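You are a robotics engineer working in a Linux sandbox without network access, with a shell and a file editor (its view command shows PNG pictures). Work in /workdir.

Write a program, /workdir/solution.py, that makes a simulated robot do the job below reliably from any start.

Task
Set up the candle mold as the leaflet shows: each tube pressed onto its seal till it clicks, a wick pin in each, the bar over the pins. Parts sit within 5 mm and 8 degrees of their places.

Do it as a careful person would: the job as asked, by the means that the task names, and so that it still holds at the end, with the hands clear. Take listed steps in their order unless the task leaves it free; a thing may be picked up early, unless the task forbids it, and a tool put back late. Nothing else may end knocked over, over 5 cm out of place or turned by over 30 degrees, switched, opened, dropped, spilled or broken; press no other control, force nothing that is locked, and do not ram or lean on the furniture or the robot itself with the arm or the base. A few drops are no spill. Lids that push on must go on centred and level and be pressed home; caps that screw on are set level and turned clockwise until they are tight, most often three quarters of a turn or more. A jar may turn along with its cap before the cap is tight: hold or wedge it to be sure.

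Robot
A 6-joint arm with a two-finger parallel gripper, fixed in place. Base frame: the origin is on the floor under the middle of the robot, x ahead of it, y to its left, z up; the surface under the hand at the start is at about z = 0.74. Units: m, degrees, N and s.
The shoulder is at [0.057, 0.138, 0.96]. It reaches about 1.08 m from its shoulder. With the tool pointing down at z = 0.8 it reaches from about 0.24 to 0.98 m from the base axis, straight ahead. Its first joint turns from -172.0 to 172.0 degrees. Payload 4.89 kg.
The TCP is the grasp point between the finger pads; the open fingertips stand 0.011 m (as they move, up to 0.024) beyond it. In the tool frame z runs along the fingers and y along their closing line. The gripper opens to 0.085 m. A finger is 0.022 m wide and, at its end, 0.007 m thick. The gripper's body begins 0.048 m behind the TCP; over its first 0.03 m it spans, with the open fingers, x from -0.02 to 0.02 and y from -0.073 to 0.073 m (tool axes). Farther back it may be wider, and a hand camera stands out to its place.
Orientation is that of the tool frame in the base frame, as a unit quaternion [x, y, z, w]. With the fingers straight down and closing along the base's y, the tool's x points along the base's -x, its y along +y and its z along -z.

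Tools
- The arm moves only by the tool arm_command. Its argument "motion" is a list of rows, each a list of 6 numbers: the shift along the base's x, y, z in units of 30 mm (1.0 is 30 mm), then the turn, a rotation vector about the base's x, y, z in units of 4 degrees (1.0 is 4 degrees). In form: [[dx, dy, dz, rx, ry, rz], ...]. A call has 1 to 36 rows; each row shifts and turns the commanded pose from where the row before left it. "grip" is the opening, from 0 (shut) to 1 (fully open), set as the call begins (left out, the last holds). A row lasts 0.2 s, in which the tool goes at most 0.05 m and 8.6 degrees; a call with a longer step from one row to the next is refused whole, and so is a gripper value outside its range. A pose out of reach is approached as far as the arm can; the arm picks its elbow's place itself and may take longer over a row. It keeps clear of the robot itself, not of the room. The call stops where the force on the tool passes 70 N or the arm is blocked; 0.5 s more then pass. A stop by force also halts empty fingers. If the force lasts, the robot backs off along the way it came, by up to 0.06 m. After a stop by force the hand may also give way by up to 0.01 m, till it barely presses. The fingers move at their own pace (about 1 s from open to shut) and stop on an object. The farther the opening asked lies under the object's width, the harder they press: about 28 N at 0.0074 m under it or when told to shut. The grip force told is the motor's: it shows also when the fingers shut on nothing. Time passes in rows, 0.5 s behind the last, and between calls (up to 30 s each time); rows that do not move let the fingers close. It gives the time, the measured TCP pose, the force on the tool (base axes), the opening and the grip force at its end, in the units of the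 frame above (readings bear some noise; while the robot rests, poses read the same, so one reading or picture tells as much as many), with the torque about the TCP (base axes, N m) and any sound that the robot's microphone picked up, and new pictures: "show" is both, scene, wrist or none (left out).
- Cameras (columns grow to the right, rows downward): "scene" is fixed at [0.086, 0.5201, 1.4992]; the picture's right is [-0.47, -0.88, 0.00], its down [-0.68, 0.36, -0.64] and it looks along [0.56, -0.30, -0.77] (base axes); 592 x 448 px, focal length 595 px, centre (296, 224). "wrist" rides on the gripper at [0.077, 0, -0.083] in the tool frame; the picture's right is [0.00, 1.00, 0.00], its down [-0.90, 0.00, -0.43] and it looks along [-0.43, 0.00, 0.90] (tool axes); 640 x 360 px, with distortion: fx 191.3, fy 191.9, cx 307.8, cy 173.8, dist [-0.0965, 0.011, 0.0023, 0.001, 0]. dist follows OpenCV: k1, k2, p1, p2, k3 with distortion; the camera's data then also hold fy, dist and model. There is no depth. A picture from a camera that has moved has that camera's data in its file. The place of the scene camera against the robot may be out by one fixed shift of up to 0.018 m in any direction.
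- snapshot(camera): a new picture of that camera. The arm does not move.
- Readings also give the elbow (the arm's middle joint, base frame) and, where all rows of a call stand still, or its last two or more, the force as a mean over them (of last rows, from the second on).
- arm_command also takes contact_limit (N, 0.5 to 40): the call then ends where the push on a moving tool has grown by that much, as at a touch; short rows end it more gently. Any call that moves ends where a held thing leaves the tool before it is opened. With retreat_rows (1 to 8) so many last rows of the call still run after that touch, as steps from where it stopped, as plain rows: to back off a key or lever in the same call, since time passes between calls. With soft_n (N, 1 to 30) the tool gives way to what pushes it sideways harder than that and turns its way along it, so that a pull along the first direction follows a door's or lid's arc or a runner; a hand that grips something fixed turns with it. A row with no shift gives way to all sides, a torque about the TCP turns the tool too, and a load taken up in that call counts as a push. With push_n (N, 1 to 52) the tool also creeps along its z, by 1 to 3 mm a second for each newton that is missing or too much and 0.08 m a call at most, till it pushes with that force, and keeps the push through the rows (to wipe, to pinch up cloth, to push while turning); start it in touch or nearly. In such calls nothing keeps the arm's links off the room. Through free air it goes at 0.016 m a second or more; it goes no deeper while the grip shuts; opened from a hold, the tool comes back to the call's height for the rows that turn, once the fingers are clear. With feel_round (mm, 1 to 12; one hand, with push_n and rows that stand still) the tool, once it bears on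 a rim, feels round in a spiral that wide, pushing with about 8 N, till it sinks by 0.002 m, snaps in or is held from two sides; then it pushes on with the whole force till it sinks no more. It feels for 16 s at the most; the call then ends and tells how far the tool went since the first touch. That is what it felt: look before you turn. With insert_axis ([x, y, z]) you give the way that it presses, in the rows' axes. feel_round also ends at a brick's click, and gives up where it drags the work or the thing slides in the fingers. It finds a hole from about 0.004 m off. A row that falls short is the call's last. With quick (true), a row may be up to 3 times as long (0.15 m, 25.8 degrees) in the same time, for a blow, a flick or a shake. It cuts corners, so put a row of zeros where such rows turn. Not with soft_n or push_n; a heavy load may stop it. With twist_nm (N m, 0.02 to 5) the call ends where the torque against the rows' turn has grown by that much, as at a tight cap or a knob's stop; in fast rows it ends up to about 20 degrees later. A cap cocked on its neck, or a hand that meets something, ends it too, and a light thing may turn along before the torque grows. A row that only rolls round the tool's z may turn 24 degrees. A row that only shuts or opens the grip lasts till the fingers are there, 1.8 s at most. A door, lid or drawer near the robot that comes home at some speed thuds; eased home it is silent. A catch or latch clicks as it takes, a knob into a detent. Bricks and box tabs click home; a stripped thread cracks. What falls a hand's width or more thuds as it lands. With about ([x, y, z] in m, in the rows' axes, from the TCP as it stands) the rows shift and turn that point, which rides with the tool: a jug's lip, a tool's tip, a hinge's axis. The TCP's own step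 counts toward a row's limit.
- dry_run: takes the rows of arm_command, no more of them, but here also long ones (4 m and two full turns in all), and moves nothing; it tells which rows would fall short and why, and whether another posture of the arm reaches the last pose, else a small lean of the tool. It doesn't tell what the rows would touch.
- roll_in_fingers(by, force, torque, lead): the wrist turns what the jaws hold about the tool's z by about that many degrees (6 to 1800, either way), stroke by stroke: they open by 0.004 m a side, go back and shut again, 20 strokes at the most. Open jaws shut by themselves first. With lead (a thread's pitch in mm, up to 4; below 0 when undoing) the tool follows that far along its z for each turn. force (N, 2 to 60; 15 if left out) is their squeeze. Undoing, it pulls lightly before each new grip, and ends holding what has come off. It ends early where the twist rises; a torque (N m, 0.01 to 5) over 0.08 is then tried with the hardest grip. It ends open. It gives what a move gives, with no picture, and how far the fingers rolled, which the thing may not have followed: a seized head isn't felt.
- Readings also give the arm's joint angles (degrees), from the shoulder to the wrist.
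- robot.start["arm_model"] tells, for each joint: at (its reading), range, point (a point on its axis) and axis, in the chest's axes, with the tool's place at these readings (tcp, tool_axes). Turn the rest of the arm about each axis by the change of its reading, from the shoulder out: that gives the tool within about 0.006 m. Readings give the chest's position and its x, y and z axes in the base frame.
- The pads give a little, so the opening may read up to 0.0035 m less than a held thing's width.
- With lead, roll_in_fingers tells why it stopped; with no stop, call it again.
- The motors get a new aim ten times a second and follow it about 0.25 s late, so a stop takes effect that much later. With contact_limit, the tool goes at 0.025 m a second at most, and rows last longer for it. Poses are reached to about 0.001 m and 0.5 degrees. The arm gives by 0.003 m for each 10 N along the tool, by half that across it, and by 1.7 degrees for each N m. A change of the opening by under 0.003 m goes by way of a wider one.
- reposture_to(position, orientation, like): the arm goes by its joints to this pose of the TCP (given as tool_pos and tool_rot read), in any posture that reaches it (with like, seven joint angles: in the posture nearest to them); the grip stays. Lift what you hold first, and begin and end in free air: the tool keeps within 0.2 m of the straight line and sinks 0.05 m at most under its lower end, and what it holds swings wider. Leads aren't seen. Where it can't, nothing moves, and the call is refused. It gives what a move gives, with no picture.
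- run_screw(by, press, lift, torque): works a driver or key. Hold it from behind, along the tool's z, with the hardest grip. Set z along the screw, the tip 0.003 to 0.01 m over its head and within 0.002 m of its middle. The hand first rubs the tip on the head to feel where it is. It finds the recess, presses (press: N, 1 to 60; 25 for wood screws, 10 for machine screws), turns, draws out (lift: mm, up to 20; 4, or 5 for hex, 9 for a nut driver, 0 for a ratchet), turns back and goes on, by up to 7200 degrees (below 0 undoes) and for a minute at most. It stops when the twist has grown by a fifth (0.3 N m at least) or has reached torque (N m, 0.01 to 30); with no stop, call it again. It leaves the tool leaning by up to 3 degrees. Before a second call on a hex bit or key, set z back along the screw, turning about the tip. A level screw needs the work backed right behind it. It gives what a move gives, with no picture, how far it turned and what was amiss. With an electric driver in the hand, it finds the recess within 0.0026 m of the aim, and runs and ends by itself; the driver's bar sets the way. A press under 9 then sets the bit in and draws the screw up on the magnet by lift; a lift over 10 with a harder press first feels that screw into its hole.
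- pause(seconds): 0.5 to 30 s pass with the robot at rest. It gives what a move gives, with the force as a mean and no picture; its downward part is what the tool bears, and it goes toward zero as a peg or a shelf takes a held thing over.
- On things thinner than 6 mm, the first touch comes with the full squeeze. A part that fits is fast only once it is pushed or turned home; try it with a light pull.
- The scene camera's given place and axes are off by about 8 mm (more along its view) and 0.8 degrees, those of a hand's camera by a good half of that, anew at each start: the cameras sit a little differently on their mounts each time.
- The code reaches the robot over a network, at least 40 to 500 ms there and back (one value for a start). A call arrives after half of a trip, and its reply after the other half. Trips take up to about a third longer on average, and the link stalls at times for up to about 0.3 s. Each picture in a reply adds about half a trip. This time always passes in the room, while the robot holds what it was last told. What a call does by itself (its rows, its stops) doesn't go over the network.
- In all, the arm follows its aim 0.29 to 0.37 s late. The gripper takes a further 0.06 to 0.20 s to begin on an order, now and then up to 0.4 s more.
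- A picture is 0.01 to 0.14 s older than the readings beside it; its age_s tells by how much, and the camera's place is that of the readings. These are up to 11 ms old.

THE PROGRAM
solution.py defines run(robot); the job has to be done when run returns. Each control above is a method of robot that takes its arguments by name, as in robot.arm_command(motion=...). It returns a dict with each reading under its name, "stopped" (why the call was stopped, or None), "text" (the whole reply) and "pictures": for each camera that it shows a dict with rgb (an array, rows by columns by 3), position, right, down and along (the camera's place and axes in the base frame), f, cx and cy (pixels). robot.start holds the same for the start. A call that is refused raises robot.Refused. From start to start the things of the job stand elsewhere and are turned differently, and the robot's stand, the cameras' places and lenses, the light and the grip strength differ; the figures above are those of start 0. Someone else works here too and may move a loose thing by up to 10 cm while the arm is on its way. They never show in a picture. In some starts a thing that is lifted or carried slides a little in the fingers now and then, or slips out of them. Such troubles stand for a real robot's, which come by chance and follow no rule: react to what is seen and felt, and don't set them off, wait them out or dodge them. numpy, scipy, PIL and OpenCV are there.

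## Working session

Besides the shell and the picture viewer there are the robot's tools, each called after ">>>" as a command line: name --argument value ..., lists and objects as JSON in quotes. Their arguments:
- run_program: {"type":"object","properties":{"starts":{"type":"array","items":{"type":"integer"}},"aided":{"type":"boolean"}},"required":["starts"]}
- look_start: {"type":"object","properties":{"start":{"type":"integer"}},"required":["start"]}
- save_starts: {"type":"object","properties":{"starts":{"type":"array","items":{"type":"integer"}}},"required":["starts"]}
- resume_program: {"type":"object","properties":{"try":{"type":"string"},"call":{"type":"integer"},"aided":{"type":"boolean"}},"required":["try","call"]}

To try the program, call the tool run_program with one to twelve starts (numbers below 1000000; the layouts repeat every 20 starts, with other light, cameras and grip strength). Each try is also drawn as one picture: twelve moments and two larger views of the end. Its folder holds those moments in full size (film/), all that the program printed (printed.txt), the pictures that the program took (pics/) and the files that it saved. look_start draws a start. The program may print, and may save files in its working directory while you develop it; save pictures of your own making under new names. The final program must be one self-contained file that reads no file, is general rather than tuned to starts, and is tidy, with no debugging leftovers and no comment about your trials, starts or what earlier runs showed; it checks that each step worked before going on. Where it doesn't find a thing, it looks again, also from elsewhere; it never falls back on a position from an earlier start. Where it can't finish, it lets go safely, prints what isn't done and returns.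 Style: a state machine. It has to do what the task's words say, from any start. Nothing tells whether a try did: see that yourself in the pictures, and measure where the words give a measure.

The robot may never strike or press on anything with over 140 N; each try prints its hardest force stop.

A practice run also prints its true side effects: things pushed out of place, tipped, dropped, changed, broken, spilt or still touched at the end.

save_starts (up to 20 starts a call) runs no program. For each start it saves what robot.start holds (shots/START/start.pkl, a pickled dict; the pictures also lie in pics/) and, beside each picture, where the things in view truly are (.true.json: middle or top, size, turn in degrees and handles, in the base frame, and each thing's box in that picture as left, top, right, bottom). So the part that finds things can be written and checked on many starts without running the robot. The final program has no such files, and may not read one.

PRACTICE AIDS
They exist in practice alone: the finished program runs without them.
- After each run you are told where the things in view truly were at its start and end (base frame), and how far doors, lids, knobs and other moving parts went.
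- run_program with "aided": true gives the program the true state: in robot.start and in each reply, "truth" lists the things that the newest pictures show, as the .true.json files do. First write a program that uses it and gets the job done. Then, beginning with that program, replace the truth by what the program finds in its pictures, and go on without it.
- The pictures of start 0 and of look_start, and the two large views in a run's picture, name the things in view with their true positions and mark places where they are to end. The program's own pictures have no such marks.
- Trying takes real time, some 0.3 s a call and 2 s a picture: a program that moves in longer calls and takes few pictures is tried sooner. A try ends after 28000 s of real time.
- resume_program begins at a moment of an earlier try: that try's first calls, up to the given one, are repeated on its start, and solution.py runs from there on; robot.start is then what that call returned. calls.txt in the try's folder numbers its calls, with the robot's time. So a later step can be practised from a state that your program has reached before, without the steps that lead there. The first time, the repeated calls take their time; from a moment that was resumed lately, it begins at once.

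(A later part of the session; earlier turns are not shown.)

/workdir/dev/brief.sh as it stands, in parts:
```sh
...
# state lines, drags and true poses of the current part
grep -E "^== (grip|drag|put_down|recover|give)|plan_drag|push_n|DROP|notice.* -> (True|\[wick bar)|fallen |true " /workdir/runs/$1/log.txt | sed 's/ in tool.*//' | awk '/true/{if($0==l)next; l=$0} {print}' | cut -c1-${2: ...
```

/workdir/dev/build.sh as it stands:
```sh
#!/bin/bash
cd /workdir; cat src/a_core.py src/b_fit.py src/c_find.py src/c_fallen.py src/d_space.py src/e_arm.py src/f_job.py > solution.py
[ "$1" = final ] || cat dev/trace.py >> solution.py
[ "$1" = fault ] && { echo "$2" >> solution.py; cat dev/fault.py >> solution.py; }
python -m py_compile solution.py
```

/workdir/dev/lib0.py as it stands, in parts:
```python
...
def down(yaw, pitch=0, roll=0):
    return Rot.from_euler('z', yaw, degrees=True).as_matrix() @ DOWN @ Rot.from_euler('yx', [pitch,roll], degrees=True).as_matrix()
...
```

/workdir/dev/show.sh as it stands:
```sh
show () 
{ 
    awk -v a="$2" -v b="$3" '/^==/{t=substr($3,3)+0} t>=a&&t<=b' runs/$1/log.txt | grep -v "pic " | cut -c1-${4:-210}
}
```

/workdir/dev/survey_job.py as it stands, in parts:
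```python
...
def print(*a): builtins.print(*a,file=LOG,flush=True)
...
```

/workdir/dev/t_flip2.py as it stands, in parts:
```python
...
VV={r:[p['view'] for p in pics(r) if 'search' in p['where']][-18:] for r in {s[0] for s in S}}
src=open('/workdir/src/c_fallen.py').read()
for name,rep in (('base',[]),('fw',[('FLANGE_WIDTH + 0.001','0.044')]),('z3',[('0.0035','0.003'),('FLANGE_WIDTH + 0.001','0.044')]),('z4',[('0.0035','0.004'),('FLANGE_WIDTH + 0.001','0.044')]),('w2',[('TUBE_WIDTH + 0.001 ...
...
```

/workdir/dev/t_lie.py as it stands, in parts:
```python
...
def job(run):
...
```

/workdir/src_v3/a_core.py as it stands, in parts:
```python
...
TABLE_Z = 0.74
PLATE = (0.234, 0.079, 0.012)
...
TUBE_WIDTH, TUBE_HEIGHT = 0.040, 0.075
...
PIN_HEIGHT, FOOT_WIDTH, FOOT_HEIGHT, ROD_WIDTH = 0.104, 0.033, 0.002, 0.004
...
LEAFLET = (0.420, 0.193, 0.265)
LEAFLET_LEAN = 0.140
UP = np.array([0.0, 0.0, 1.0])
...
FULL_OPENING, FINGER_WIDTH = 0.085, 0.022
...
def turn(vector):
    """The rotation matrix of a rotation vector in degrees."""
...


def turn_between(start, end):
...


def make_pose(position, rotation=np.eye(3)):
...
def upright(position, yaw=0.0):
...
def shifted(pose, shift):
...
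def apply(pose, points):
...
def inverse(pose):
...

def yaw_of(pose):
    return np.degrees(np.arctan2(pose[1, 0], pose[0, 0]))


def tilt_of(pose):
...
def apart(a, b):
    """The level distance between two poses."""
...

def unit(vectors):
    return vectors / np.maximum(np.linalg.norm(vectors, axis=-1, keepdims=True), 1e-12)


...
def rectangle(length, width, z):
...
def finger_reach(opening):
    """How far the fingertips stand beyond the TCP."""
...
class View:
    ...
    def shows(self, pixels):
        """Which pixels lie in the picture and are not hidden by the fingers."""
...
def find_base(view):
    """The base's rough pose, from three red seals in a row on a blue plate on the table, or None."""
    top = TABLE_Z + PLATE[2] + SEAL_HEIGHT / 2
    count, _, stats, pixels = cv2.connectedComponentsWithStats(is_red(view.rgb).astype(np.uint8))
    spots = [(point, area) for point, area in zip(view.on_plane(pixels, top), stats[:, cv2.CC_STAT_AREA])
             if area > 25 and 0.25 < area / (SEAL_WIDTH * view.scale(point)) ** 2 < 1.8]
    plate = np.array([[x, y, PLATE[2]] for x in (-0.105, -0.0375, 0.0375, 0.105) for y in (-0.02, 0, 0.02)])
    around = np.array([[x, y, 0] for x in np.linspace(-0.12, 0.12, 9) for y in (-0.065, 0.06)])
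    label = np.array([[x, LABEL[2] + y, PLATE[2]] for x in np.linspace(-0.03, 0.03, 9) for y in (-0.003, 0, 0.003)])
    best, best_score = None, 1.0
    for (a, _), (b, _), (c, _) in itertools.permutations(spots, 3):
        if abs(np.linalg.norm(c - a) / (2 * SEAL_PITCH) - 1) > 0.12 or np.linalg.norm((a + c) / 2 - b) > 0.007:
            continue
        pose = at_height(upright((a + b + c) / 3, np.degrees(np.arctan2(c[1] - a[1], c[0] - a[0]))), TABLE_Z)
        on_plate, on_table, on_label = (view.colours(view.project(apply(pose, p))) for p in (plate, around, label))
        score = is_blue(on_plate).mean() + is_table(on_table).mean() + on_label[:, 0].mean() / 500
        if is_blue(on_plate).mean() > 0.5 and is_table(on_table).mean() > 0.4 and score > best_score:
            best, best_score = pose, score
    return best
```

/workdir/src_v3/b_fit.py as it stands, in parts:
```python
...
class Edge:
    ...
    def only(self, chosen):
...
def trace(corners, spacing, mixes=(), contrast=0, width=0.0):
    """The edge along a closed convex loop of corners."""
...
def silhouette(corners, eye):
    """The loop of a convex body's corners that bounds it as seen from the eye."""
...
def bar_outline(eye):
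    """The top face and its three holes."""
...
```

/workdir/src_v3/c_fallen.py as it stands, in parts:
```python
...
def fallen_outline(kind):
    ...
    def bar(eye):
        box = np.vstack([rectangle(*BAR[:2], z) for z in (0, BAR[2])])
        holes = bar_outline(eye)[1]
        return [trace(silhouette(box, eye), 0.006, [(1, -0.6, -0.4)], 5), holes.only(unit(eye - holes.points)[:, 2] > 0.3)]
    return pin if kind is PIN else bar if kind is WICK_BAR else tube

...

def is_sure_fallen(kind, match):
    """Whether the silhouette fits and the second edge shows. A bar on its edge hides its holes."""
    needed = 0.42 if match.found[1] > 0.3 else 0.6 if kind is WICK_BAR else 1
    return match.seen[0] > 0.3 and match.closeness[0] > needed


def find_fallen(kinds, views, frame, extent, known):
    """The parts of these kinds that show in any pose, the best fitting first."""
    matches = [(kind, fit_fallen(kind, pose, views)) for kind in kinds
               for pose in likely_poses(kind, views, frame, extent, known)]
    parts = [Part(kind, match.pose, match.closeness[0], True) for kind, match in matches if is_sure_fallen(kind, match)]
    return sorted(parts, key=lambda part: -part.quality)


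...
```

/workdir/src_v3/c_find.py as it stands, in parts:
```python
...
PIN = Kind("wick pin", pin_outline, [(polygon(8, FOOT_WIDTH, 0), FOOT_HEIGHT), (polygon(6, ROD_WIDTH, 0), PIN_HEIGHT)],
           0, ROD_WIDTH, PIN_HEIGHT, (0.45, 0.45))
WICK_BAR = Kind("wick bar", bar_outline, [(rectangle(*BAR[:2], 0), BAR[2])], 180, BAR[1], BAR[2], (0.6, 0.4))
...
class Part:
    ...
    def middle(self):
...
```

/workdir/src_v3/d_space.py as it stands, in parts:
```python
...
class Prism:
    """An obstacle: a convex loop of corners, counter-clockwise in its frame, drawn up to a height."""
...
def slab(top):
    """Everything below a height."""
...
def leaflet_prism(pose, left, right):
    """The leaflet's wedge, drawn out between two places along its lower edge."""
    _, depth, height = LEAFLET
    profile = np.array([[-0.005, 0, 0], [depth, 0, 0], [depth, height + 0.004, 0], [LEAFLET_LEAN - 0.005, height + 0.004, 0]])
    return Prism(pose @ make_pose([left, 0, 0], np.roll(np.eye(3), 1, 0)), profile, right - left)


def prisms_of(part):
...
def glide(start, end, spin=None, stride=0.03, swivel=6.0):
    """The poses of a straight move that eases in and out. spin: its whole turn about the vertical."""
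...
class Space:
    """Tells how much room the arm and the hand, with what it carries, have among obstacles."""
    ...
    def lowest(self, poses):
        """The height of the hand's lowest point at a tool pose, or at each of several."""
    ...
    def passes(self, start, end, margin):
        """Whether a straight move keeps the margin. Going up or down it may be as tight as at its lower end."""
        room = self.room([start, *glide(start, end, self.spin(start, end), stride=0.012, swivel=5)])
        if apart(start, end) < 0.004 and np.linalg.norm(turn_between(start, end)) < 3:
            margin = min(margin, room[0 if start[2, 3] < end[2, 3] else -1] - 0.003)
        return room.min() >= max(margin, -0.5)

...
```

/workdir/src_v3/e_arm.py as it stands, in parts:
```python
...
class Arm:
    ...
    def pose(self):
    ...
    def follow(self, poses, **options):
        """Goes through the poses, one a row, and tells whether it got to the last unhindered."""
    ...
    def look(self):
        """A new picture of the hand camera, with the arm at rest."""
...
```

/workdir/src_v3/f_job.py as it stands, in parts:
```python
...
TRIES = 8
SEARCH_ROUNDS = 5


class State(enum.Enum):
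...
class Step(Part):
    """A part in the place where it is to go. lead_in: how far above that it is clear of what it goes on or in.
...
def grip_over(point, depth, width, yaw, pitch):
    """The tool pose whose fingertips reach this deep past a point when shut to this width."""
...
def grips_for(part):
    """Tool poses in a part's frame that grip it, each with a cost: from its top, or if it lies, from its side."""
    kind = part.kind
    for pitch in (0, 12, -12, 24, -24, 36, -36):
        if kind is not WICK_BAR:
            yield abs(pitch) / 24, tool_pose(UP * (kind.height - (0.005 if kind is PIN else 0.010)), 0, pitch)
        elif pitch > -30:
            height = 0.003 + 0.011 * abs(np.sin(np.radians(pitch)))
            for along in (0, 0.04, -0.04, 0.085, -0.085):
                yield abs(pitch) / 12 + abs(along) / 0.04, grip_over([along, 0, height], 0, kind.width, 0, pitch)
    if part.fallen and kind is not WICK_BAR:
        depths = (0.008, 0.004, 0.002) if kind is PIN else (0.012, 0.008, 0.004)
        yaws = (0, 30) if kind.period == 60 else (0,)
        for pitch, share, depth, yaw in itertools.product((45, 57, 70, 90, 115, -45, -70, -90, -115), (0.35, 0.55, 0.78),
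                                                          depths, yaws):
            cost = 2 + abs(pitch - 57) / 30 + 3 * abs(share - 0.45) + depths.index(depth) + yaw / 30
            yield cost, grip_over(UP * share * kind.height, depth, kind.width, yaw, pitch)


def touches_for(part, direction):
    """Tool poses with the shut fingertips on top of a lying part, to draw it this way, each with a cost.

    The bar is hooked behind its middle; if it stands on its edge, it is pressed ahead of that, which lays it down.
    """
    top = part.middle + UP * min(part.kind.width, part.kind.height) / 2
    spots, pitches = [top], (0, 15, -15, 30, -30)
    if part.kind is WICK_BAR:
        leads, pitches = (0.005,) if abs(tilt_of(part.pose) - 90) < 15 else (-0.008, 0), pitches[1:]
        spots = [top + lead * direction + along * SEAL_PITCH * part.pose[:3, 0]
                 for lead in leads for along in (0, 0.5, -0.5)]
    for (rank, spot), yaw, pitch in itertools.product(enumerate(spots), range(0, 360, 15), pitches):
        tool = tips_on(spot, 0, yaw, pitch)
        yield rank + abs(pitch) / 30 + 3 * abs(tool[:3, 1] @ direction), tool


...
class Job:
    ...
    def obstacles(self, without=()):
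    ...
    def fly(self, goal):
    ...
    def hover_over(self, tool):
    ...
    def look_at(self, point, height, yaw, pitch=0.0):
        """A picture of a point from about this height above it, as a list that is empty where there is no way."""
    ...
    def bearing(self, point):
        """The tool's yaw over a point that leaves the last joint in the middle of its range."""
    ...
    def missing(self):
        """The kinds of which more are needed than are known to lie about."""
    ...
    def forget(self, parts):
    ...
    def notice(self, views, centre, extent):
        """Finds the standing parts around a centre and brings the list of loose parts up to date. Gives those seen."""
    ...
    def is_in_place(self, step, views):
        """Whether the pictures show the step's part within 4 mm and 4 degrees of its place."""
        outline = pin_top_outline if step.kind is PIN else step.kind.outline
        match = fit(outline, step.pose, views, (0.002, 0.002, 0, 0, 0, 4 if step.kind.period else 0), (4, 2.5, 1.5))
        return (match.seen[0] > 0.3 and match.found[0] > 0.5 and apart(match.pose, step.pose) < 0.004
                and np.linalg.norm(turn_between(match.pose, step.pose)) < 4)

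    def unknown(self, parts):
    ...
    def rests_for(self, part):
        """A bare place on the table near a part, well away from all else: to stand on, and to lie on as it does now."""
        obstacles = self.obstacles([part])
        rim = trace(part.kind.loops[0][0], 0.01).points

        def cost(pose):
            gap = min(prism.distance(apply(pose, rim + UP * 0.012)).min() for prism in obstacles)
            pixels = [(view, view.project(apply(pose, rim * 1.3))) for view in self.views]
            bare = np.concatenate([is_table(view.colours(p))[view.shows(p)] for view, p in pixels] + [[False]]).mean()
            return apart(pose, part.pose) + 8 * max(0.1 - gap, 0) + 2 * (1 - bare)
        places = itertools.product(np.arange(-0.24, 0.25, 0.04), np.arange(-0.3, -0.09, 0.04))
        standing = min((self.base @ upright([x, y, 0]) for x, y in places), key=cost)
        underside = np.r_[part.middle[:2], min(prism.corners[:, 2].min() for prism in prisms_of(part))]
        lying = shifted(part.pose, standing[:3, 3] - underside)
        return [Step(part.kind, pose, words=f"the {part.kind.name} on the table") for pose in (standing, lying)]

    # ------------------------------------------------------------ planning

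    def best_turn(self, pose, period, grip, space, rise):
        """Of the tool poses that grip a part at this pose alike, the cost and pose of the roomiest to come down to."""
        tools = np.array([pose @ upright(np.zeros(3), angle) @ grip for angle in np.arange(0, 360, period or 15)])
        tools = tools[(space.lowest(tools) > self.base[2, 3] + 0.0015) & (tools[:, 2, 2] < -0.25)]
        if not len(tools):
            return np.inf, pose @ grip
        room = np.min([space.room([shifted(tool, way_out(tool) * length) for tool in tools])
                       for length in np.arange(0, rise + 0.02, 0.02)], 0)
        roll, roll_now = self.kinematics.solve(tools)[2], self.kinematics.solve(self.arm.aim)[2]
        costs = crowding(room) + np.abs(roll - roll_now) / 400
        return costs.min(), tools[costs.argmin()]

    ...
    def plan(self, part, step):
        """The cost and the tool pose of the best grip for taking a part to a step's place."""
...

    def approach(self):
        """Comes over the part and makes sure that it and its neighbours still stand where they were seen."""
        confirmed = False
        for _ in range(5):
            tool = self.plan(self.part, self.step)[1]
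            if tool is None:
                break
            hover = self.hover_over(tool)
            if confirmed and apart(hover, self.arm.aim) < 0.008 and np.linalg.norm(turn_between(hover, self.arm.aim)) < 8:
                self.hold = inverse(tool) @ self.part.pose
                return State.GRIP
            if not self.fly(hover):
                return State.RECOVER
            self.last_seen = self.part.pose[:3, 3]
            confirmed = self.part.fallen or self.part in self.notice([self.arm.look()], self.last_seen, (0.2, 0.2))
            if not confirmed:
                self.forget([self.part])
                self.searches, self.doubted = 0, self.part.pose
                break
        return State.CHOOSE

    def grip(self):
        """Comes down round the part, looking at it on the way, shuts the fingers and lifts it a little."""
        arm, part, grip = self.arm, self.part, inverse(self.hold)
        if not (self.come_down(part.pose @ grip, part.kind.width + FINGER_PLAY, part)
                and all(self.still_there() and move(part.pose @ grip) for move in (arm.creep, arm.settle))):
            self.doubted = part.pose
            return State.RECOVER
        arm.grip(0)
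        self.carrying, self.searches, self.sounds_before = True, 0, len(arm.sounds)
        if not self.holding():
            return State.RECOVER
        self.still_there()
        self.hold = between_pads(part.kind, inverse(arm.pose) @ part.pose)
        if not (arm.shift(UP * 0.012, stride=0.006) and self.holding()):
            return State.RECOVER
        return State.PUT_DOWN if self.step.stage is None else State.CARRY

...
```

```bash
cd /workdir && python - <<'EOF'
import re
p='src/f_job.py'; s=open(p).read()
old=s[s.index("    if part.fallen and kind is not WICK_BAR:\n        depths"):s.index("def touches_for")]
new='''    if part.fallen and kind is not WICK_BAR:
        shares = (0.21, 0.35, 0.55, 0.78) if kind is PIN else (0.45, 0.35, 0.55, 0.78)
        depths = (0.006, 0.004, 0.002) if kind is PIN else (0.012, 0.008, 0.004)
        pitches, yaws = (45, 57, 70, 90, 115, -45, -57, -70, -90, -115), (0, 30) if kind.period == 60 else (0,)
        for pitch, share, depth, yaw in itertools.product(pitches, shares, depths, yaws):
            cost = 2 + abs(pitch - 57) / 30 + 3 * abs(share - shares[0]) + depths.index(depth) + yaw / 30
            yield cost, grip_over(UP * share * kind.height, depth, kind.width, yaw, pitch)


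'''
s=s.replace(old,new)
s=s.replace("space.lowest(tools) > self.base[2, 3] + 0.0015","space.lowest(tools) > self.base[2, 3] + 0.0028")
open(p,'w').write(s)
p='src/c_fallen.py'; s=open(p).read()
old=s[s.index("def is_sure_fallen"):s.index("def find_fallen")]
new='''def is_sure_fallen(kind, match):
    """Whether the silhouette fits and the second edge shows. A bar on its edge hides its holes; a pin's foot is dull."""
    needed = 0.42 if match.found[1] > 0.3 else 0.6 if kind is WICK_BAR else 1
    return match.seen[0] > 0.3 and match.closeness[0] > (0.28 if kind is PIN and match.closeness[1] > 0.8 else needed)


'''
s=s.replace(old,new); open(p,'w').write(s)
EOF
cat > dev/t_lie2.py <<'EOF'
import sys; sys.path.insert(0,'/workdir/dev')
from t_lie import *
j=job('031_start64'); j.views=[]
for pos,d,t in (([.5621,.2186,.7545],21.4,98.8),([.4795,.1909,.7567],21.4,100.3),([.4789,.1332,.7558],21.4,100.),([.9101,.3687,.7554],-177,100.7),([.5621,.2186,.7535],21.4,99.8)):
    p=Part(PIN,upright(pos,d)@make_pose([0,0,0],turn([0,t,0])),fallen=True); j.loose=[p]
    for rest in j.rests_for(p):
        t0=time.time(); c,t=j.plan(p,rest)
        if t is None: print('--',end=' ')
        else:
            h=inverse(p.pose)@t; print('%.1f/p%d/s%d'%(c,round(np.degrees(np.arctan2(h[2,0],-h[2,2]))),apply(h,UP*finger_reach(.004))[2]*1000),'%.1fs'%(time.time()-t0),end=' ')
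    print()
EOF
python dev/t_lie2.py; python dev/t_lie.py 031_start64 020_start41
```

```text
6.4/p-45/s19 0.3s 4.9/p90/s21 0.2s 
4.4/p57/s20 0.2s 3.8/p90/s21 0.1s 
6.5/p-45/s19 0.4s 3.8/p90/s21 0.1s 
4.9/p70/s35 0.2s 2.5/p70/s19 0.0s 
-- 5.8/p90/s21 0.2s 
031_start64 [519.9 299.9] 2.4/p57/s18 2.4/p57/s18 6.4/p-45/s19 4.2/p70/s35 2.3/p57/s18 2.3/p57/s18 2.2/p57/s18 2.1/p57/s18 2.0/p57/s18 2.1/p57/s18 2.2/p57/s18 2.3/p57/s18
031_start64 [732.3  88. ] 2.4/p57/s18 -- -- 4.2/p70/s35 4.1/p70/s35 2.2/p57/s18 2.1/p57/s18 2.0/p57/s18 2.1/p57/s18 2.2/p57/s18 2.3/p57/s18 2.4/p57/s18
031_start64 [682.6 250.6] 2.4/p57/s18 4.3/p70/s35 -- 4.2/p70/s35 4.2/p70/s35 4.1/p70/s35 2.1/p57/s18 2.0/p57/s18 2.0/p57/s18 2.1/p57/s18 2.2/p57/s18 2.3/p57/s18
020_start41 [342.8 336.8] 2.4/p57/s18 2.4/p57/s18 6.4/p-45/s19 6.5/p-45/s19 2.4/p57/s18 2.3/p57/s18 2.2/p57/s18 2.1/p57/s18 3.9/p70/s35 -- -- 2.3/p57/s18
020_start41 [555.  124.7] 2.4/p57/s18 6.4/p-45/s19 6.5/p-45/s19 4.2/p70/s35 4.1/p70/s35 2.2/p57/s18 2.1/p57/s18 2.0/p57/s18 2.1/p57/s18 2.2/p57/s18 2.3/p57/s18 2.4/p57/s18
020_start41 [505.5 287.3] 2.4/p57/s18 4.3/p70/s35 8.1/p-45/s19 4.2/p70/s35 4.2/p70/s35 4.1/p70/s35 2.2/p57/s18 2.1/p57/s18 2.0/p57/s18 2.1/p57/s18 2.2/p57/s18 2.3/p57/s18
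```

```bash
cd /workdir && python - <<'EOF'
p='src/f_job.py'; s=open(p).read()
old=s[s.index("        underside = np.r_[part.middle[:2]"):s.index("    # ------------------------------------------------------------ planning")]
new='''        underside = np.r_[part.middle[:2], min(prism.corners[:, 2].min() for prism in prisms_of(part))]
        about = heading(-standing[:3, 3]) - heading(part.pose[:3, 2])
        lying = [upright(standing[:3, 3], angle) @ shifted(part.pose, -underside) for angle in (about, 0)]
        return [Step(part.kind, pose, words=f"the {part.kind.name} on the table") for pose in (standing, *lying)]

'''
s=s.replace(old,new)
s=s.replace('''        """A bare place on the table near a part, well away from all else: to stand on, and to lie on as it does now."""
''','''        """Poses for a part on a bare place of the table nearby, well away from all else, the best first.

        It stands there; or it lies with its top toward the robot, for the hand to stand it up next; or it lies as now.
        """
''')
s=s.replace('''    top = part.middle + UP * min(part.kind.width, part.kind.height) / 2
    spots, pitches = [top], (0, 15, -15, 30, -30)
    if part.kind is WICK_BAR:
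''','''    top = part.middle + UP * min(part.kind.width, part.kind.height) / 2
    spots, pitches = [top], (0, 15, -15, 30, -30)
    if part.kind is PIN and tilt_of(part.pose) > 125:
        spots = [part.pose[:3, 3]]
    elif part.kind is WICK_BAR:
''')
s=s.replace('''    The bar is hooked behind its middle; if it stands on its edge, it is pressed ahead of that, which lays it down.
''','''    A pin that leans foot up is touched at its foot. The bar is hooked behind its middle; if it stands on its edge,
    it is pressed ahead of that, which lays it down.
''')
open(p,'w').write(s)
p='src/a_core.py'; s=open(p).read()
s=s.replace('''def yaw_of(pose):
    return np.degrees(np.arctan2(pose[1, 0], pose[0, 0]))
''','''def heading(vector):
    return np.degrees(np.arctan2(vector[1], vector[0]))


def yaw_of(pose):
    return heading(pose[:3, 0])
''')
s=s.replace("upright((a + b + c) / 3, np.degrees(np.arctan2(c[1] - a[1], c[0] - a[0])))","upright((a + b + c) / 3, heading(c - a))")
open(p,'w').write(s)
EOF
python dev/t_lie2.py; awk 'length>120 {print FILENAME": "FNR": "$0}' src/*.py
```

```text
6.4/p-45/s19 0.3s 4.5/p90/s21 0.2s 4.9/p90/s21 0.2s 
4.4/p57/s20 0.2s 3.5/p90/s21 0.1s 3.8/p90/s21 0.1s 
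6.5/p-45/s19 0.4s 3.5/p90/s21 0.1s 3.8/p90/s21 0.1s 
4.9/p70/s35 0.2s 2.5/p70/s19 0.0s 2.5/p70/s19 0.0s 
-- 5.5/p90/s21 0.2s 5.8/p90/s21 0.2s 
src/c_fallen.py: 39:         return [trace(silhouette(box, eye), 0.006, [(1, -0.6, -0.4)], 5), holes.only(unit(eye - holes.points)[:, 2] > 0.3)]
src/c_fallen.py: 106:         centres = seed - rotations.apply(inner[random.integers(len(inner), size=6000)] * random.random((6000, 1)) ** 0.3)
src/c_fallen.py: 123:     """Whether the silhouette fits and the second edge shows. A bar on its edge hides its holes; a pin's foot is dull."""
src/d_space.py: 31:     profile = np.array([[-0.005, 0, 0], [depth, 0, 0], [depth, height + 0.004, 0], [LEAFLET_LEAN - 0.005, height + 0.004, 0]])
src/d_space.py: 45:         centres += [ring + UP * z for z in np.linspace(cell / 2, max(height - cell / 2, cell / 2), int(height / 0.015) + 1)]
src/e_arm.py: 53:             if not self.follow(glide(self.aim, make_pose(self.aim[:3, 3] + 0.6 * shift, turn(lean / 2) @ self.aim[:3, :3]))):
src/f_job.py: 132:         perched = [Prism(self.base, rectangle(*PLATE[:2], 0), PLATE[2] + TUBE_HEIGHT + PIN_HEIGHT)] if self.missing() else []
src/f_job.py: 185:         return [view for about, pitch in sides for view in self.look_at(point, 0.25, self.bearing(point) + about, pitch)]
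src/f_job.py: 389:         """Measures the standing part anew, and tells whether it is where it was. One picture is too little if it lies."""
src/f_job.py: 554:             if confirmed and apart(hover, self.arm.aim) < 0.008 and np.linalg.norm(turn_between(hover, self.arm.aim)) < 8:
```

```bash
cd /workdir && python - <<'EOF'
def sub(p,a,b):
    s=open(p).read(); assert s.count(a)==1,(p,a,s.count(a)); open(p,'w').write(s.replace(a,b))
sub('src/c_fallen.py','''        holes = bar_outline(eye)[1]
        return [trace(silhouette(box, eye), 0.006, [(1, -0.6, -0.4)], 5), holes.only(unit(eye - holes.points)[:, 2] > 0.3)]
''','''        border, holes = trace(silhouette(box, eye), 0.006, [(1, -0.6, -0.4)], 5), bar_outline(eye)[1]
        return [border, holes.only(unit(eye - holes.points)[:, 2] > 0.3)]
''')
sub('src/c_fallen.py','''        centres = seed - rotations.apply(inner[random.integers(len(inner), size=6000)] * random.random((6000, 1)) ** 0.3)
''','''        anchors = inner[random.integers(len(inner), size=6000)] * random.random((6000, 1)) ** 0.3
        centres = seed - rotations.apply(anchors)
''')
sub('src/c_fallen.py','''    """Whether the silhouette fits and the second edge shows. A bar on its edge hides its holes; a pin's foot is dull."""
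    needed = 0.42 if match.found[1] > 0.3 else 0.6 if kind is WICK_BAR else 1
    return match.seen[0] > 0.3 and match.closeness[0] > (0.28 if kind is PIN and match.closeness[1] > 0.8 else needed)
''','''    """Whether the silhouette fits and the second edge shows. A pin's rod tells most; a bar on edge hides its holes."""
    if kind is PIN and match.closeness[1] > 0.8:
        needed = 0.28
    elif match.found[1] > 0.3:
        needed = 0.42
    else:
        needed = 0.6 if kind is WICK_BAR else 1
    return match.seen[0] > 0.3 and match.closeness[0] > needed
''')
sub('src/d_space.py','''    _, depth, height = LEAFLET
    profile = np.array([[-0.005, 0, 0], [depth, 0, 0], [depth, height + 0.004, 0], [LEAFLET_LEAN - 0.005, height + 0.004, 0]])
''','''    depth, height = LEAFLET[1], LEAFLET[2] + 0.004
    profile = np.array([[-0.005, 0, 0], [depth, 0, 0], [depth, height, 0], [LEAFLET_LEAN - 0.005, height, 0]])
''')
sub('src/d_space.py','''        centres += [ring + UP * z for z in np.linspace(cell / 2, max(height - cell / 2, cell / 2), int(height / 0.015) + 1)]
        centres.append(ring / 2 + UP * cell / 2)
''','''        levels = np.linspace(cell / 2, max(height - cell / 2, cell / 2), int(height / 0.015) + 1)
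        centres += [ring + UP * z for z in levels] + [ring / 2 + UP * cell / 2]
''')
sub('src/e_arm.py','''            if not self.follow(glide(self.aim, make_pose(self.aim[:3, 3] + 0.6 * shift, turn(lean / 2) @ self.aim[:3, :3]))):
                return False
''','''            nearer = make_pose(self.aim[:3, 3] + 0.6 * shift, turn(lean / 2) @ self.aim[:3, :3])
            if not self.follow(glide(self.aim, nearer)):
                return False
''')
sub('src/f_job.py','''        perched = [Prism(self.base, rectangle(*PLATE[:2], 0), PLATE[2] + TUBE_HEIGHT + PIN_HEIGHT)] if self.missing() else []
        return Space(self.kinematics, self.obstacles() + perched + [slab(TABLE_Z + PIN_HEIGHT)], FULL_OPENING)
''','''        obstacles = self.obstacles() + [slab(TABLE_Z + PIN_HEIGHT)]
        if self.missing():
            obstacles.append(Prism(self.base, rectangle(*PLATE[:2], 0), PLATE[2] + TUBE_HEIGHT + PIN_HEIGHT))
        return Space(self.kinematics, obstacles, FULL_OPENING)
''')
sub('src/f_job.py','''        return [view for about, pitch in sides for view in self.look_at(point, 0.25, self.bearing(point) + about, pitch)]
''','''        yaw = self.bearing(point)
        return [view for about, pitch in sides for view in self.look_at(point, 0.25, yaw + about, pitch)]
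''')
sub('src/f_job.py','''        """Measures the standing part anew, and tells whether it is where it was. One picture is too little if it lies."""
''','''        """Measures a standing part anew, and tells whether it is where it was. One picture won't do for a lying one."""
''')
sub('src/f_job.py','''            if confirmed and apart(hover, self.arm.aim) < 0.008 and np.linalg.norm(turn_between(hover, self.arm.aim)) < 8:
''','''            if confirmed and are_alike(hover, self.arm.aim, 0.008, 8):
''')
sub('src/f_job.py','''        return (match.seen[0] > 0.3 and match.found[0] > 0.5 and apart(match.pose, step.pose) < 0.004
                and np.linalg.norm(turn_between(match.pose, step.pose)) < 4)
''','''        return match.seen[0] > 0.3 and match.found[0] > 0.5 and are_alike(match.pose, step.pose, 0.004, 4)
''')
sub('src/d_space.py','''        if apart(start, end) < 0.004 and np.linalg.norm(turn_between(start, end)) < 3:
''','''        if are_alike(start, end, 0.004, 3):
''')
sub('src/a_core.py','''def unit(vectors):
''','''def are_alike(a, b, distance, angle):
    """Whether two poses lie within a level distance and an angle of each other."""
    return apart(a, b) < distance and np.linalg.norm(turn_between(a, b)) < angle


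def unit(vectors):
''')
EOF
awk 'length>120 {print FILENAME": "FNR": "$0}' src/*.py; python -m pyflakes --version 2>/dev/null; python -m flake8 --version 2>/dev/null; cat dev/flow.py; grep -n "" runs/020_start42/calls.txt | sed -n '90,130p' | cut -c1-100; grep -E "^==" runs/020_start42/log.txt | grep -E "choose|grip" | cut -c1-90
```

```text
import re,glob,sys
# one line of states per try
for pat in sys.argv[1:]:
  for f in sorted(glob.glob(f'/workdir/runs/{pat}*/log.txt')):
    out=[]; tries=0
    for l in open(f):
        m=re.match(r'== (\w+) t=([\d.]+) cpu=\d+ (.*)',l)
        if m:
            s,t,w=m.groups()
            if s=='grip': out.append(' | %d %s'%(float(t),('pin>' if 'pin in' in w else '')+(w.split()[-2] if 'pin in' in w else w.split()[1] if 'table' not in w else 'REST '+w.split()[1])[:9])); tries=0
            elif s in('recover','give_up','drag','press'): out.append(' '+s.upper()[:3])
            elif s=='inspect': out.append(' END'+w[-1])
            elif s=='search': out.append(' s')
            elif s=='put_down' and 'table' not in w: out.append(' PUT')
        elif ' pop' in l: out.append(' pop')
        elif 'DROP' in l: out.append(' DROP')
        elif 'left the tool' in l: out.append(' SLIP')
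        elif 'blocked' in l: out.append(' BLOCKED')
        elif 'notice_fallen -> True' in l: out.append(' F')
        elif 'notice_perched -> True' in l: out.append(' P')
        elif 'is_in_place -> False' in l and s in('release','inspect'): out.append(' notin')
        elif l.startswith('   held') and s=='seat':
            tries+=1
            if tries%2 and tries>1: out.append(' again')
            if '-> None' in l: out.append(' nohold')
        elif 'stopped in row' in l and s in('grip','approach','carry','search','calibrate','release'): out.append(' touch:'+s)
        if l.startswith('   held') and '-> (' in l:
            a=re.findall(r'-?\d+\.\d*',l); d=float(a[5])-float(a[2])
            if abs(d)>3: out.append(' slid%.0f'%d)
    print(f.split('/')[3].replace('start',''),''.join(out))
90:90 179.8 s arm_command
91:91 181.7 s arm_command
92:92 183.0 s arm_command
93:93 185.3 s arm_command
94:94 186.2 s arm_command
95:95 189.3 s arm_command
96:96 190.2 s arm_command
97:97 193.8 s arm_command
98:98 194.7 s arm_command
99:99 195.6 s arm_command
100:100 198.6 s arm_command
101:101 199.5 s arm_command
102:102 200.5 s arm_command
103:103 201.4 s arm_command
104:104 202.4 s arm_command
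105:105 203.7 s arm_command
106:106 204.6 s arm_command
107:107 206.4 s arm_command
108:108 207.3 s arm_command
109:109 212.0 s arm_command
110:110 212.9 s arm_command
111:111 214.7 s arm_command
112:112 215.6 s arm_command
113:113 216.5 s arm_command
114:114 218.4 s arm_command
115:115 220.3 s arm_command
116:116 223.6 s arm_command
117:117 224.5 s arm_command
118:118 225.4 s arm_command
119:119 227.1 s arm_command
120:120 228.2 s arm_command
121:121 229.5 s arm_command
122:122 231.4 s arm_command
123:123 232.3 s arm_command
124:124 235.3 s arm_command
125:125 236.4 s arm_command
126:126 240.2 s arm_command
127:127 241.2 s arm_command
128:128 242.1 s arm_command
129:129 243.0 s arm_command
130:130 246.0 s arm_command
== choose t=48.1 cpu=14 
== grip t=63.6 cpu=16 the round tube on its seal
== choose t=100.8 cpu=16 the round tube on its seal
== grip t=104.7 cpu=19 the six-sided tube on its seal
== choose t=145.9 cpu=19 the six-sided tube on its seal
== grip t=149.6 cpu=21 the square tube on its seal
== choose t=186.2 cpu=22 the square tube on its seal
== grip t=190.2 cpu=24 a wick pin in the round tube
== choose t=232.3 cpu=24 a wick pin in the round tube
== grip t=236.4 cpu=26 a wick pin in the square tube
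== choose t=290.3 cpu=27 a wick pin in the square tube
== grip t=293.6 cpu=29 a wick pin in the six-sided tube
== choose t=337.3 cpu=29 a wick pin in the six-sided tube
== grip t=341.3 cpu=31 the bar over the pins
== choose t=386.5 cpu=31 the bar over the pins
```

```bash
cd /workdir && dev/build.sh fault "MODE='resume'; DONE=3; PLACES=[(-.1,-.15,.013,0,0,45,0),(.1,-.15,.013,72,0,45,0),(0,-.18,.013,144,0,45,0),(-.05,-.13,.013,216,0,45,0),(.05,-.15,.013,288,0,45,0),(.0,-.15,.013,50,0,45,0)]"
```

```text
(no output)
```

>>> resume_program --try "020_start42" --call 94 --aided true

```text
start 42: the program ran to its end; ended at 1108 s after 318 calls; force stops 0; side effects: none; picture: runs/032_start42/film.png
truly, at the start (base frame, m): wick pin middle [0.581, 0.586, 0.792], turned 169.0 degrees; wick pin middle [0.765, 0.389, 0.792], turned -22.0 degrees; wick pin middle [0.73, 0.436, 0.792], turned -33.0 degrees; wick bar middle [0.725, 0.227, 0.747], turned 162.0 degrees; round mold tube middle [0.475, 0.275, 0.777], turned 157.0 degrees; square mold tube middle [0.555, 0.193, 0.777], turned -137.0 degrees; six-sided mold tube middle [0.371, 0.489, 0.777], turned 32.0 degrees
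truly, at the end (base frame, m): wick pin middle [0.765, 0.389, 0.792], turned -22.0 degrees; wick pin middle [0.587, 0.14, 0.749], turned 88.0 degrees; wick bar middle [0.725, 0.227, 0.747], turned 162.0 degrees; round mold tube middle [0.573, 0.46, 0.79], turned 173.0 degrees; square mold tube middle [0.626, 0.407, 0.79], turned -135.0 degrees; six-sided mold tube middle [0.679, 0.354, 0.79], turned 14.0 degrees
Stopped: too many tries have failed.
Not done: a wick pin in the round tube; a wick pin in the square tube; a wick pin in the six-sided tube; the bar over the pins
```

```bash
cd /workdir && python dev/flow.py 032; source dev/show.sh; show 032_start42 0 2000 200 | grep -E "^== (grip|put|rec)|DROP|plan ->|fallen \[|true |stopped|held" | sed 's/ in tool.*//' | awk '/true/{if($0==l)next; l=$0} {print}' | cut -c1-150 | grep -v "0.765, 0.389" | head -90
```

```text
032_42  | 206 pin>round DROP REC s s F | 352 REST wick s | 402 pin>round DROP REC s s F | 562 REST wick s s F GIV
   plan -> [0.0284, [764.8 388.6 837.9] y-45.0 t180.0]
   plan -> [0.0177, [580.6 586.  837.9] y-30.0 t180.0]
   plan -> [0.0182, [729.3 435.1 837.9] y-45.0 t180.0]
   plan -> [0.0177, [580.6 586.  837.9] y-30.0 t180.0]
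   plan -> [0.0178, [580.7 585.7 837.9] y-30.0 t180.0]
== grip t=206.9 cpu=21 a wick pin in the round tube 
       true [0.581, 0.586, 0.792] 169.0 0
       true [0.58, 0.585, 0.793] 172.0 1
       true [0.581, 0.585, 0.805] 172.0 0
   held [ 0.2  0.  46.8] -> (array([-0. ,  0. , 47.9]), array([-0.3, -0.2, -0. ]))  [100.  94.] found [ 94. 100.]
   DROP placed
== recover t=247.3 cpu=22 a wick pin in the round tube 
       true [0.507, 0.326, 0.749] 58.0 98
       true [0.73, 0.436, 0.792] -33.0 0
       true [0.507, 0.326, 0.749] 58.0 98
   fallen [465.6 356.2 756. ] y58.4 t99.8 seen [100. 100.] found [61. 97.] [45. 86.]
   fallen [465.3 356.3 756.2] y58.2 t99.7 seen [100. 100.] found [58. 99.] [44. 89.]
   plan -> [3.9766, [492.3 335.6 766. ] y-36.7 t137.3]
   plan -> [3.9766, [492.3 335.6 766. ] y-36.7 t137.3]
   plan -> [3.9771, [492.3 335.6 766. ] y-36.7 t137.3]
== grip t=352.8 cpu=39 the wick pin on the table 
== put_down t=363.7 cpu=39 the wick pin on the table 
     #64 15 {'contact_limit': 2.5} [456.9 314.4 772.7] err [-0.2 -0.2 33.8] F [-0.3, -1.5, -0.6] g 0.0043  stopped in row 9: the force on the tool cha
     #65 9 {'contact_limit': 2.5} [456.8 314.3 772.7] err [-0.1 -0.1 33.8] F [0.5, -0.6, 0.8] g 0.0043  stopped in row 3: the force on the tool change
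       true [0.469, 0.307, 0.792] 32.0 0
       true [0.73, 0.436, 0.792] -33.0 0
   plan -> [0.0182, [729.4 435.1 837.9] y-120.0 t180.0]
   plan -> [0.0284, [764.9 388.6 837.9] y-120.0 t180.0]
   plan -> [0.0223, [469.  306.9 837.9] y-120.0 t180.0]
   plan -> [0.0182, [729.4 435.1 837.9] y-120.0 t180.0]
       true [0.73, 0.436, 0.792] -33.0 0
   plan -> [0.0182, [729.5 435.4 837.9] y-120.0 t180.0]
== grip t=402.6 cpu=46 a wick pin in the round tube 
       true [0.729, 0.436, 0.792] -33.0 0
       true [0.729, 0.436, 0.803] -33.0 0
   held [ 0.  -0.  47.4] -> (array([ 0.1,  0. , 47.6]), array([ 0.,  0., -0.]))  [100. 100.] found [97. 94.]
   DROP placed
== recover t=434.8 cpu=46 a wick pin in the round tube 
       true [0.469, 0.307, 0.792] 32.0 0
       true [0.65, 0.261, 0.756] -63.0 90
       true [0.469, 0.307, 0.792] 32.0 0
       true [0.65, 0.261, 0.756] -63.0 90
   fallen [604.4 236.4 756.2] y120.6 t91.8 seen [100. 100.] found [57. 86.] [42. 69.]
   fallen [468.9 306.9 739.9] y81.2 t0.1 seen [83. 71.] found [99. 93.] [92. 92.]
       true [0.65, 0.261, 0.756] -63.0 90
   fallen [604.7 236.4 756.3] y120.7 t91.8 seen [100. 100.] found [60. 89.] [44. 73.]
   plan -> [inf, None]
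   plan -> [15.1191, [617.  241.  776.1] y25.9 t156.3]
   plan -> [15.1191, [617.  241.  776.1] y25.9 t156.3]
   plan -> [14.5159, [617.  241.  776.1] y25.9 t156.3]
== grip t=562.6 cpu=70 the wick pin on the table 
== put_down t=579.1 cpu=70 the wick pin on the table 
     #139 15 {'contact_limit': 2.5} [619.5 156.4 772.6] err [ 0.8 -1.4 33.7] F [0.1, -0.5, 0.5] g 0.0041  stopped in row 9: the force on the tool chan
     #140 9 {'contact_limit': 2.5} [619.5 156.6 772.7] err [ 0.   0.2 33.8] F [0.0, 0.7, -0.3] g 0.0041  stopped in row 2: the force on the tool chang
       true [0.469, 0.307, 0.792] 32.0 0
       true [0.587, 0.14, 0.749] 88.0 98
   fallen [635.5 148.8 753.4] y-80.7 t98.7 seen [100.  80.] found [58. 99.] [40. 88.]
   fallen [468.9 306.9 739.9] y162.1 t0.1 seen [78. 74.] found [99. 96.] [88. 95.]
   fallen [635.8 148.  755.3] y-81.5 t100.1 seen [100. 100.] found [65. 99.] [46. 91.]
   plan -> [4.3676, [599.1 144.5 767.5] y-163.0 t136.0]
   plan -> [4.3676, [599.1 144.5 767.5] y-163.0 t136.0]
   plan -> [4.0035, [599.9 139.6 767.7] y-174.2 t136.5]
   plan -> [4.0070, [599.1 144.5 767.5] y-163.0 t136.0]
   plan -> [4.0035, [599.9 139.6 767.7] y-174.2 t136.5]
   plan -> [4.0070, [599.1 144.5 767.5] y-163.0 t136.0]
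   plan -> [4.0035, [599.9 139.6 767.7] y-174.2 t136.5]
   plan -> [4.0035, [599.9 139.6 767.7] y-174.2 t136.5]
   plan -> [4.0070, [599.1 144.5 767.5] y-163.0 t136.0]
   plan -> [4.0035, [599.9 139.6 767.7] y-174.2 t136.5]
   plan -> [4.0070, [599.1 144.5 767.5] y-163.0 t136.0]
   plan -> [4.0035, [599.9 139.6 767.7] y-174.2 t136.5]
   plan -> [4.0070, [599.1 144.5 767.5] y-163.0 t136.0]
   plan -> [4.0070, [599.1 144.5 767.5] y-163.0 t136.0]
   plan -> [4.0035, [599.9 139.6 767.7] y-174.2 t136.5]
   plan -> [4.0070, [599.1 144.5 767.5] y-163.0 t136.0]
   plan -> [4.0035, [599.9 139.6 767.7] y-174.2 t136.5]
   plan -> [4.0070, [599.1 144.5 767.5] y-163.0 t136.0]
   plan -> [4.0035, [599.9 139.6 767.7] y-174.2 t136.5]
   plan -> [4.0035, [599.9 139.6 767.7] y-174.2 t136.5]
   plan -> [4.0070, [599.1 144.5 767.5] y-163.0 t136.0]
   plan -> [4.0035, [599.9 139.6 767.7] y-174.2 t136.5]
   plan -> [4.0070, [599.1 144.5 767.5] y-163.0 t136.0]
   plan -> [4.0035, [599.9 139.6 767.7] y-174.2 t136.5]
   plan -> [4.0070, [599.1 144.5 767.5] y-163.0 t136.0]
   plan -> [4.0070, [599.1 144.5 767.5] y-163.0 t136.0]
   plan -> [4.0035, [599.9 139.6 767.7] y-174.2 t136.5]
   plan -> [4.0070, [599.1 144.5 767.5] y-163.0 t136.0]
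   plan -> [4.0035, [599.9 139.6 767.7] y-174.2 t136.5]
   plan -> [4.0070, [599.1 144.5 767.5] y-163.0 t136.0]
   plan -> [4.0035, [599.9 139.6 767.7] y-174.2 t136.5]
```

```bash
cd /workdir && python - <<'EOF'
p='src/f_job.py'; s=open(p).read()
old=s[s.index("    def approach(self):"):s.index("    def grip(self):\n        \"\"\"Comes down")]
new='''    def approach(self):
        """Comes over the part and makes sure that it and its neighbours still stand where they were seen."""
        for looks in range(LOOKS_BEFORE_GRIP + 1):
            tool = self.plan(self.part, self.step)[1]
            if tool is None:
                return State.CHOOSE
            hover = self.hover_over(tool)
            unchanged = looks > 0 and are_alike(hover, self.arm.aim, 0.008, 8)
            if not (unchanged or self.fly(hover)):
                return State.RECOVER
            self.last_seen, self.hold = self.part.pose[:3, 3], inverse(tool) @ self.part.pose
            if unchanged or self.part.fallen or looks == LOOKS_BEFORE_GRIP:
                break
            if self.part not in self.notice([self.arm.look()], self.last_seen, (0.2, 0.2)):
                self.forget([self.part])
                self.searches, self.doubted = 0, self.part.pose
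                return State.CHOOSE
        return State.GRIP

'''
s=s.replace(old,new).replace("SEARCH_ROUNDS = 5\n","SEARCH_ROUNDS = 5\nLOOKS_BEFORE_GRIP = 3\n"); open(p,'w').write(s)
EOF
dev/build.sh fault "MODE='resume'; DONE=3; PLACES=[(.1,-.15,.013,72,0,45,0),(0,-.18,.013,144,0,45,0),(-.05,-.13,.013,216,0,45,0),(.05,-.15,.013,288,0,45,0),(.0,-.15,.013,50,0,45,0)]"
```

```text
(no output)
```

>>> resume_program --try "020_start42" --call 94 --aided true

```text
start 42: the program ran to its end; ended at 2182 s after 687 calls; force stops 0; side effects: none; picture: runs/033_start42/film.png
truly, at the start (base frame, m): wick pin middle [0.581, 0.586, 0.792], turned 169.0 degrees; wick pin middle [0.765, 0.389, 0.792], turned -22.0 degrees; wick pin middle [0.73, 0.436, 0.792], turned -33.0 degrees; wick bar middle [0.725, 0.227, 0.747], turned 162.0 degrees; round mold tube middle [0.475, 0.275, 0.777], turned 157.0 degrees; square mold tube middle [0.555, 0.193, 0.777], turned -137.0 degrees; six-sided mold tube middle [0.371, 0.489, 0.777], turned 32.0 degrees
truly, at the end (base frame, m): wick pin middle [0.572, 0.458, 0.812], turned -143.0 degrees; wick pin middle [0.625, 0.407, 0.812], turned -22.0 degrees; wick pin middle [0.679, 0.353, 0.812], turned -102.0 degrees; wick bar middle [0.625, 0.406, 0.834], turned 135.0 degrees; round mold tube middle [0.573, 0.46, 0.79], turned 173.0 degrees; square mold tube middle [0.626, 0.407, 0.79], turned -135.0 degrees; six-sided mold tube middle [0.679, 0.354, 0.79], turned 14.0 degrees; candle mold leaflet middle [0.812, 0.589, 0.873], turned -43.0 degrees
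```

```bash
cd /workdir && python dev/flow.py 033
```

```text
033_42  | 211 pin>round DROP REC s s s s s | 584 pin>round DROP REC s s F s s s | 1007 REST wick s s F | 1171 REST wick s s F | 1315 REST wick s | 1366 pin>round DROP REC s s | 1461 pin>round DROP REC s s | 1566 pin>round DROP REC s s F | 1719 REST wick s s F | 1870 REST wick s s | 1959 pin>round | 2014 pin>square | 2062 pin>six-sided | 2124 bar END3
```

```bash
cd /workdir; source dev/show.sh; show 033_start42 230 1340 200 | grep -E "^== (grip|put|rec|sea)|DROP|fallen |true |stopped|notice_f" | sed 's/ in tool.*//' | awk '/true/{if(seen[$0]++)next} {print}' | cut -c1-150 | head -90
```

```text
== recover t=249.0 cpu=27 a wick pin in the round tube 
== search t=251.5 cpu=27 a wick pin in the round tube 
       true [0.73, 0.436, 0.792] -33.0 0
       true [0.765, 0.389, 0.792] -22.0 0
== search t=264.3 cpu=33 a wick pin in the round tube 
       true [0.65, 0.262, 0.756] 118.0 90
   fallen [605.5 236.2 756.1] y-61.2 t91.5 seen [100. 100.] found [58. 91.] [40. 72.]
   fallen [764.7 388.5 739.8] y65.6 t0.1 seen [89. 89.] found [88. 98.] [81. 96.]
   notice_fallen -> False
== search t=308.6 cpu=50 a wick pin in the round tube 
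   fallen [604.5 236.  754. ] y-60.5 t90.3 seen [87. 89.] found [52. 88.] [39. 72.]
   notice_fallen -> False
== search t=363.3 cpu=71 a wick pin in the round tube 
   fallen [605.  236.2 755.5] y117.9 t91.3 seen [74. 81.] found [61. 88.] [43. 68.]
   fallen [605.6 236.2 756. ] y118.0 t91.6 seen [100. 100.] found [59. 91.] [41. 77.]
   notice_fallen -> False
== search t=470.6 cpu=93 a wick pin in the round tube 
   fallen [604.8 236.5 755.2] y117.1 t91.3 seen [78. 85.] found [63. 84.] [46. 67.]
   fallen [605.4 236.1 756.1] y116.8 t92.0 seen [100. 100.] found [56. 86.] [36. 72.]
   notice_fallen -> False
== grip t=584.6 cpu=119 a wick pin in the round tube 
       true [0.729, 0.435, 0.792] -33.0 0
       true [0.729, 0.435, 0.805] -33.0 0
   DROP placed
== recover t=626.0 cpu=119 a wick pin in the round tube 
== search t=628.3 cpu=119 a wick pin in the round tube 
       true [0.502, 0.347, 0.749] 167.0 98
== search t=639.8 cpu=124 a wick pin in the round tube 
   fallen [502.4 296.5 755.7] y-4.2 t100.0 seen [100. 100.] found [69. 92.] [52. 78.]
   fallen [606.3 237.1 753.2] y119.3 t89.6 seen [89. 86.] found [55. 98.] [43. 85.]
   fallen [501.9 296.6 755.6] y-4.6 t100.1 seen [100. 100.] found [69. 94.] [50. 74.]
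   notice_fallen -> True
   fallen [606.4 237.1 753.1] y-62.6 t89.5 seen [89. 86.] found [55. 98.] [43. 85.]
   fallen [502.4 296.5 755.7] y-146.7 t100.0 seen [100. 100.] found [65. 92.] [51. 78.]
   fallen [605.7 236.1 756.1] y-56.3 t91.7 seen [100. 100.] found [54. 88.] [38. 72.]
   notice_fallen -> False
== search t=783.6 cpu=151 a wick pin in the round tube 
   fallen [606.2 237.2 753.3] y119.0 t89.7 seen [81. 80.] found [47. 93.] [36. 79.]
   notice_fallen -> False
== search t=822.1 cpu=169 a wick pin in the round tube 
   fallen [605.9 237.3 753.5] y-58.6 t89.8 seen [70. 75.] found [51. 92.] [37. 76.]
   notice_fallen -> False
== search t=864.0 cpu=189 a wick pin in the round tube 
   fallen [604.5 237.8 754.9] y-94.2 t91.0 seen [76. 80.] found [59. 91.] [43. 69.]
   fallen [605.7 235.9 756. ] y-100.2 t91.3 seen [100. 100.] found [61. 93.] [42. 76.]
   notice_fallen -> False
== grip t=1007.6 cpu=216 the wick pin on the table 
== put_down t=1020.7 cpu=216 the wick pin on the table 
     #225 17 {'contact_limit': 2.5} [447.6 256.6 784.4] err [ 0.4 -1.  45.5] F [0.4, 0.2, -0.9] g 0.004  stopped in row 9: the force on the tool chang
     #226 12 {'contact_limit': 2.5} [447.8 256.6 783.8] err [ 0.2  0.  44.9] F [-0.4, -0.4, -0.3] g 0.004  stopped in row 3: the force on the tool cha
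== search t=1036.0 cpu=217 the wick pin on the table 
       true [0.442, 0.276, 0.792] -99.0 0
== search t=1052.2 cpu=222 the wick pin on the table 
   fallen [606.  237.4 753.8] y-61.5 t89.9 seen [92. 80.] found [69. 97.] [51. 86.]
   fallen [605.6 236.2 756. ] y-60.9 t91.5 seen [100. 100.] found [63. 86.] [44. 72.]
   notice_fallen -> True
== grip t=1171.0 cpu=249 the wick pin on the table 
== put_down t=1183.9 cpu=249 the wick pin on the table 
     #272 15 {'contact_limit': 2.5} [618.3 159.8 772.4] err [ 0.2  1.2 33.5] F [0.1, 0.1, 0.2] g 0.004  stopped in row 9: the force on the tool change
     #273 9 {'contact_limit': 2.5} [618.1 159.9 772.4] err [-0.2  0.1 33.5] F [0.2, -0.2, 0.8] g 0.004  stopped in row 3: the force on the tool change
== search t=1202.7 cpu=249 the wick pin on the table 
== search t=1216.7 cpu=254 the wick pin on the table 
       true [0.585, 0.141, 0.749] -74.0 98
   fallen [634.1 149.4 753.3] y-65.9 t98.2 seen [100.  81.] found [58. 99.] [39. 87.]
   fallen [395.5 675.4 855.8] y-147.7 t134.3 seen [24. 33.] found [38.  8.] [31.  5.]
   fallen [634.5 148.4 756.6] y-63.1 t100.3 seen [100. 100.] found [54. 98.] [41. 91.]
   notice_fallen -> True
== grip t=1315.2 cpu=271 the wick pin on the table 
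== put_down t=1329.0 cpu=271 the wick pin on the table 
     #318 15 {'contact_limit': 2.5} [654.9  84.7 774. ] err [ 0.8 -0.2 35.1] F [-0.4, 0.0, 0.4] g 0.0046  stopped in row 9: the force on the tool chan
     #319 10 {'contact_limit': 2.5} [654.5  84.6 774. ] err [-0.4 -0.1 35.1] F [0.1, -0.5, 0.7] g 0.0046  stopped in row 3: the force on the tool chan
```

```bash
cd /workdir && cat runs/0[23]*/log.txt | grep "^   fallen" | awk '{n=split($0,a,"["); c=a[n]; gsub(/[\].]/,"",c); split(c,b," "); if (b[1]<48 && b[2]>30) print}' | sed 's/seen.*found//' | awk '{k=int($2=="["?$3:substr($2,2))/10; if (seen[int(k)]++<2) print}' | cut -c1-90 | head -50
```

```text
   fallen [608.1 427.3 755.3] y99.7 t99.1  [47. 98.] [34. 94.]
   fallen [608.2 427.4 755.2] y98.8 t99.4  [49. 98.] [36. 93.]
   fallen [479.6 190.7 756.2] y149.4 t99.9  [58. 93.] [43. 81.]
   fallen [479.5 190.9 756.7] y113.0 t100.3  [58. 91.] [46. 78.]
   fallen [496.3 141.6 755.5] y102.1 t99.9  [64. 97.] [43. 77.]
   fallen [748.2 156.4 753. ] y-78.2 t98.9  [63. 99.] [46. 88.]
   fallen [793.2 422.6 771.8] y-136.5 t90.5  [50. 86.] [41. 54.]
   fallen [465.6 356.2 756. ] y58.4 t99.8  [61. 97.] [45. 86.]
   fallen [465.3 356.3 756.2] y58.2 t99.7  [58. 99.] [44. 89.]
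   fallen [635.5 148.8 753.4] y-80.7 t98.7  [58. 99.] [40. 88.]
   fallen [635.8 148.  755.3] y-81.5 t100.1  [65. 99.] [46. 91.]
```

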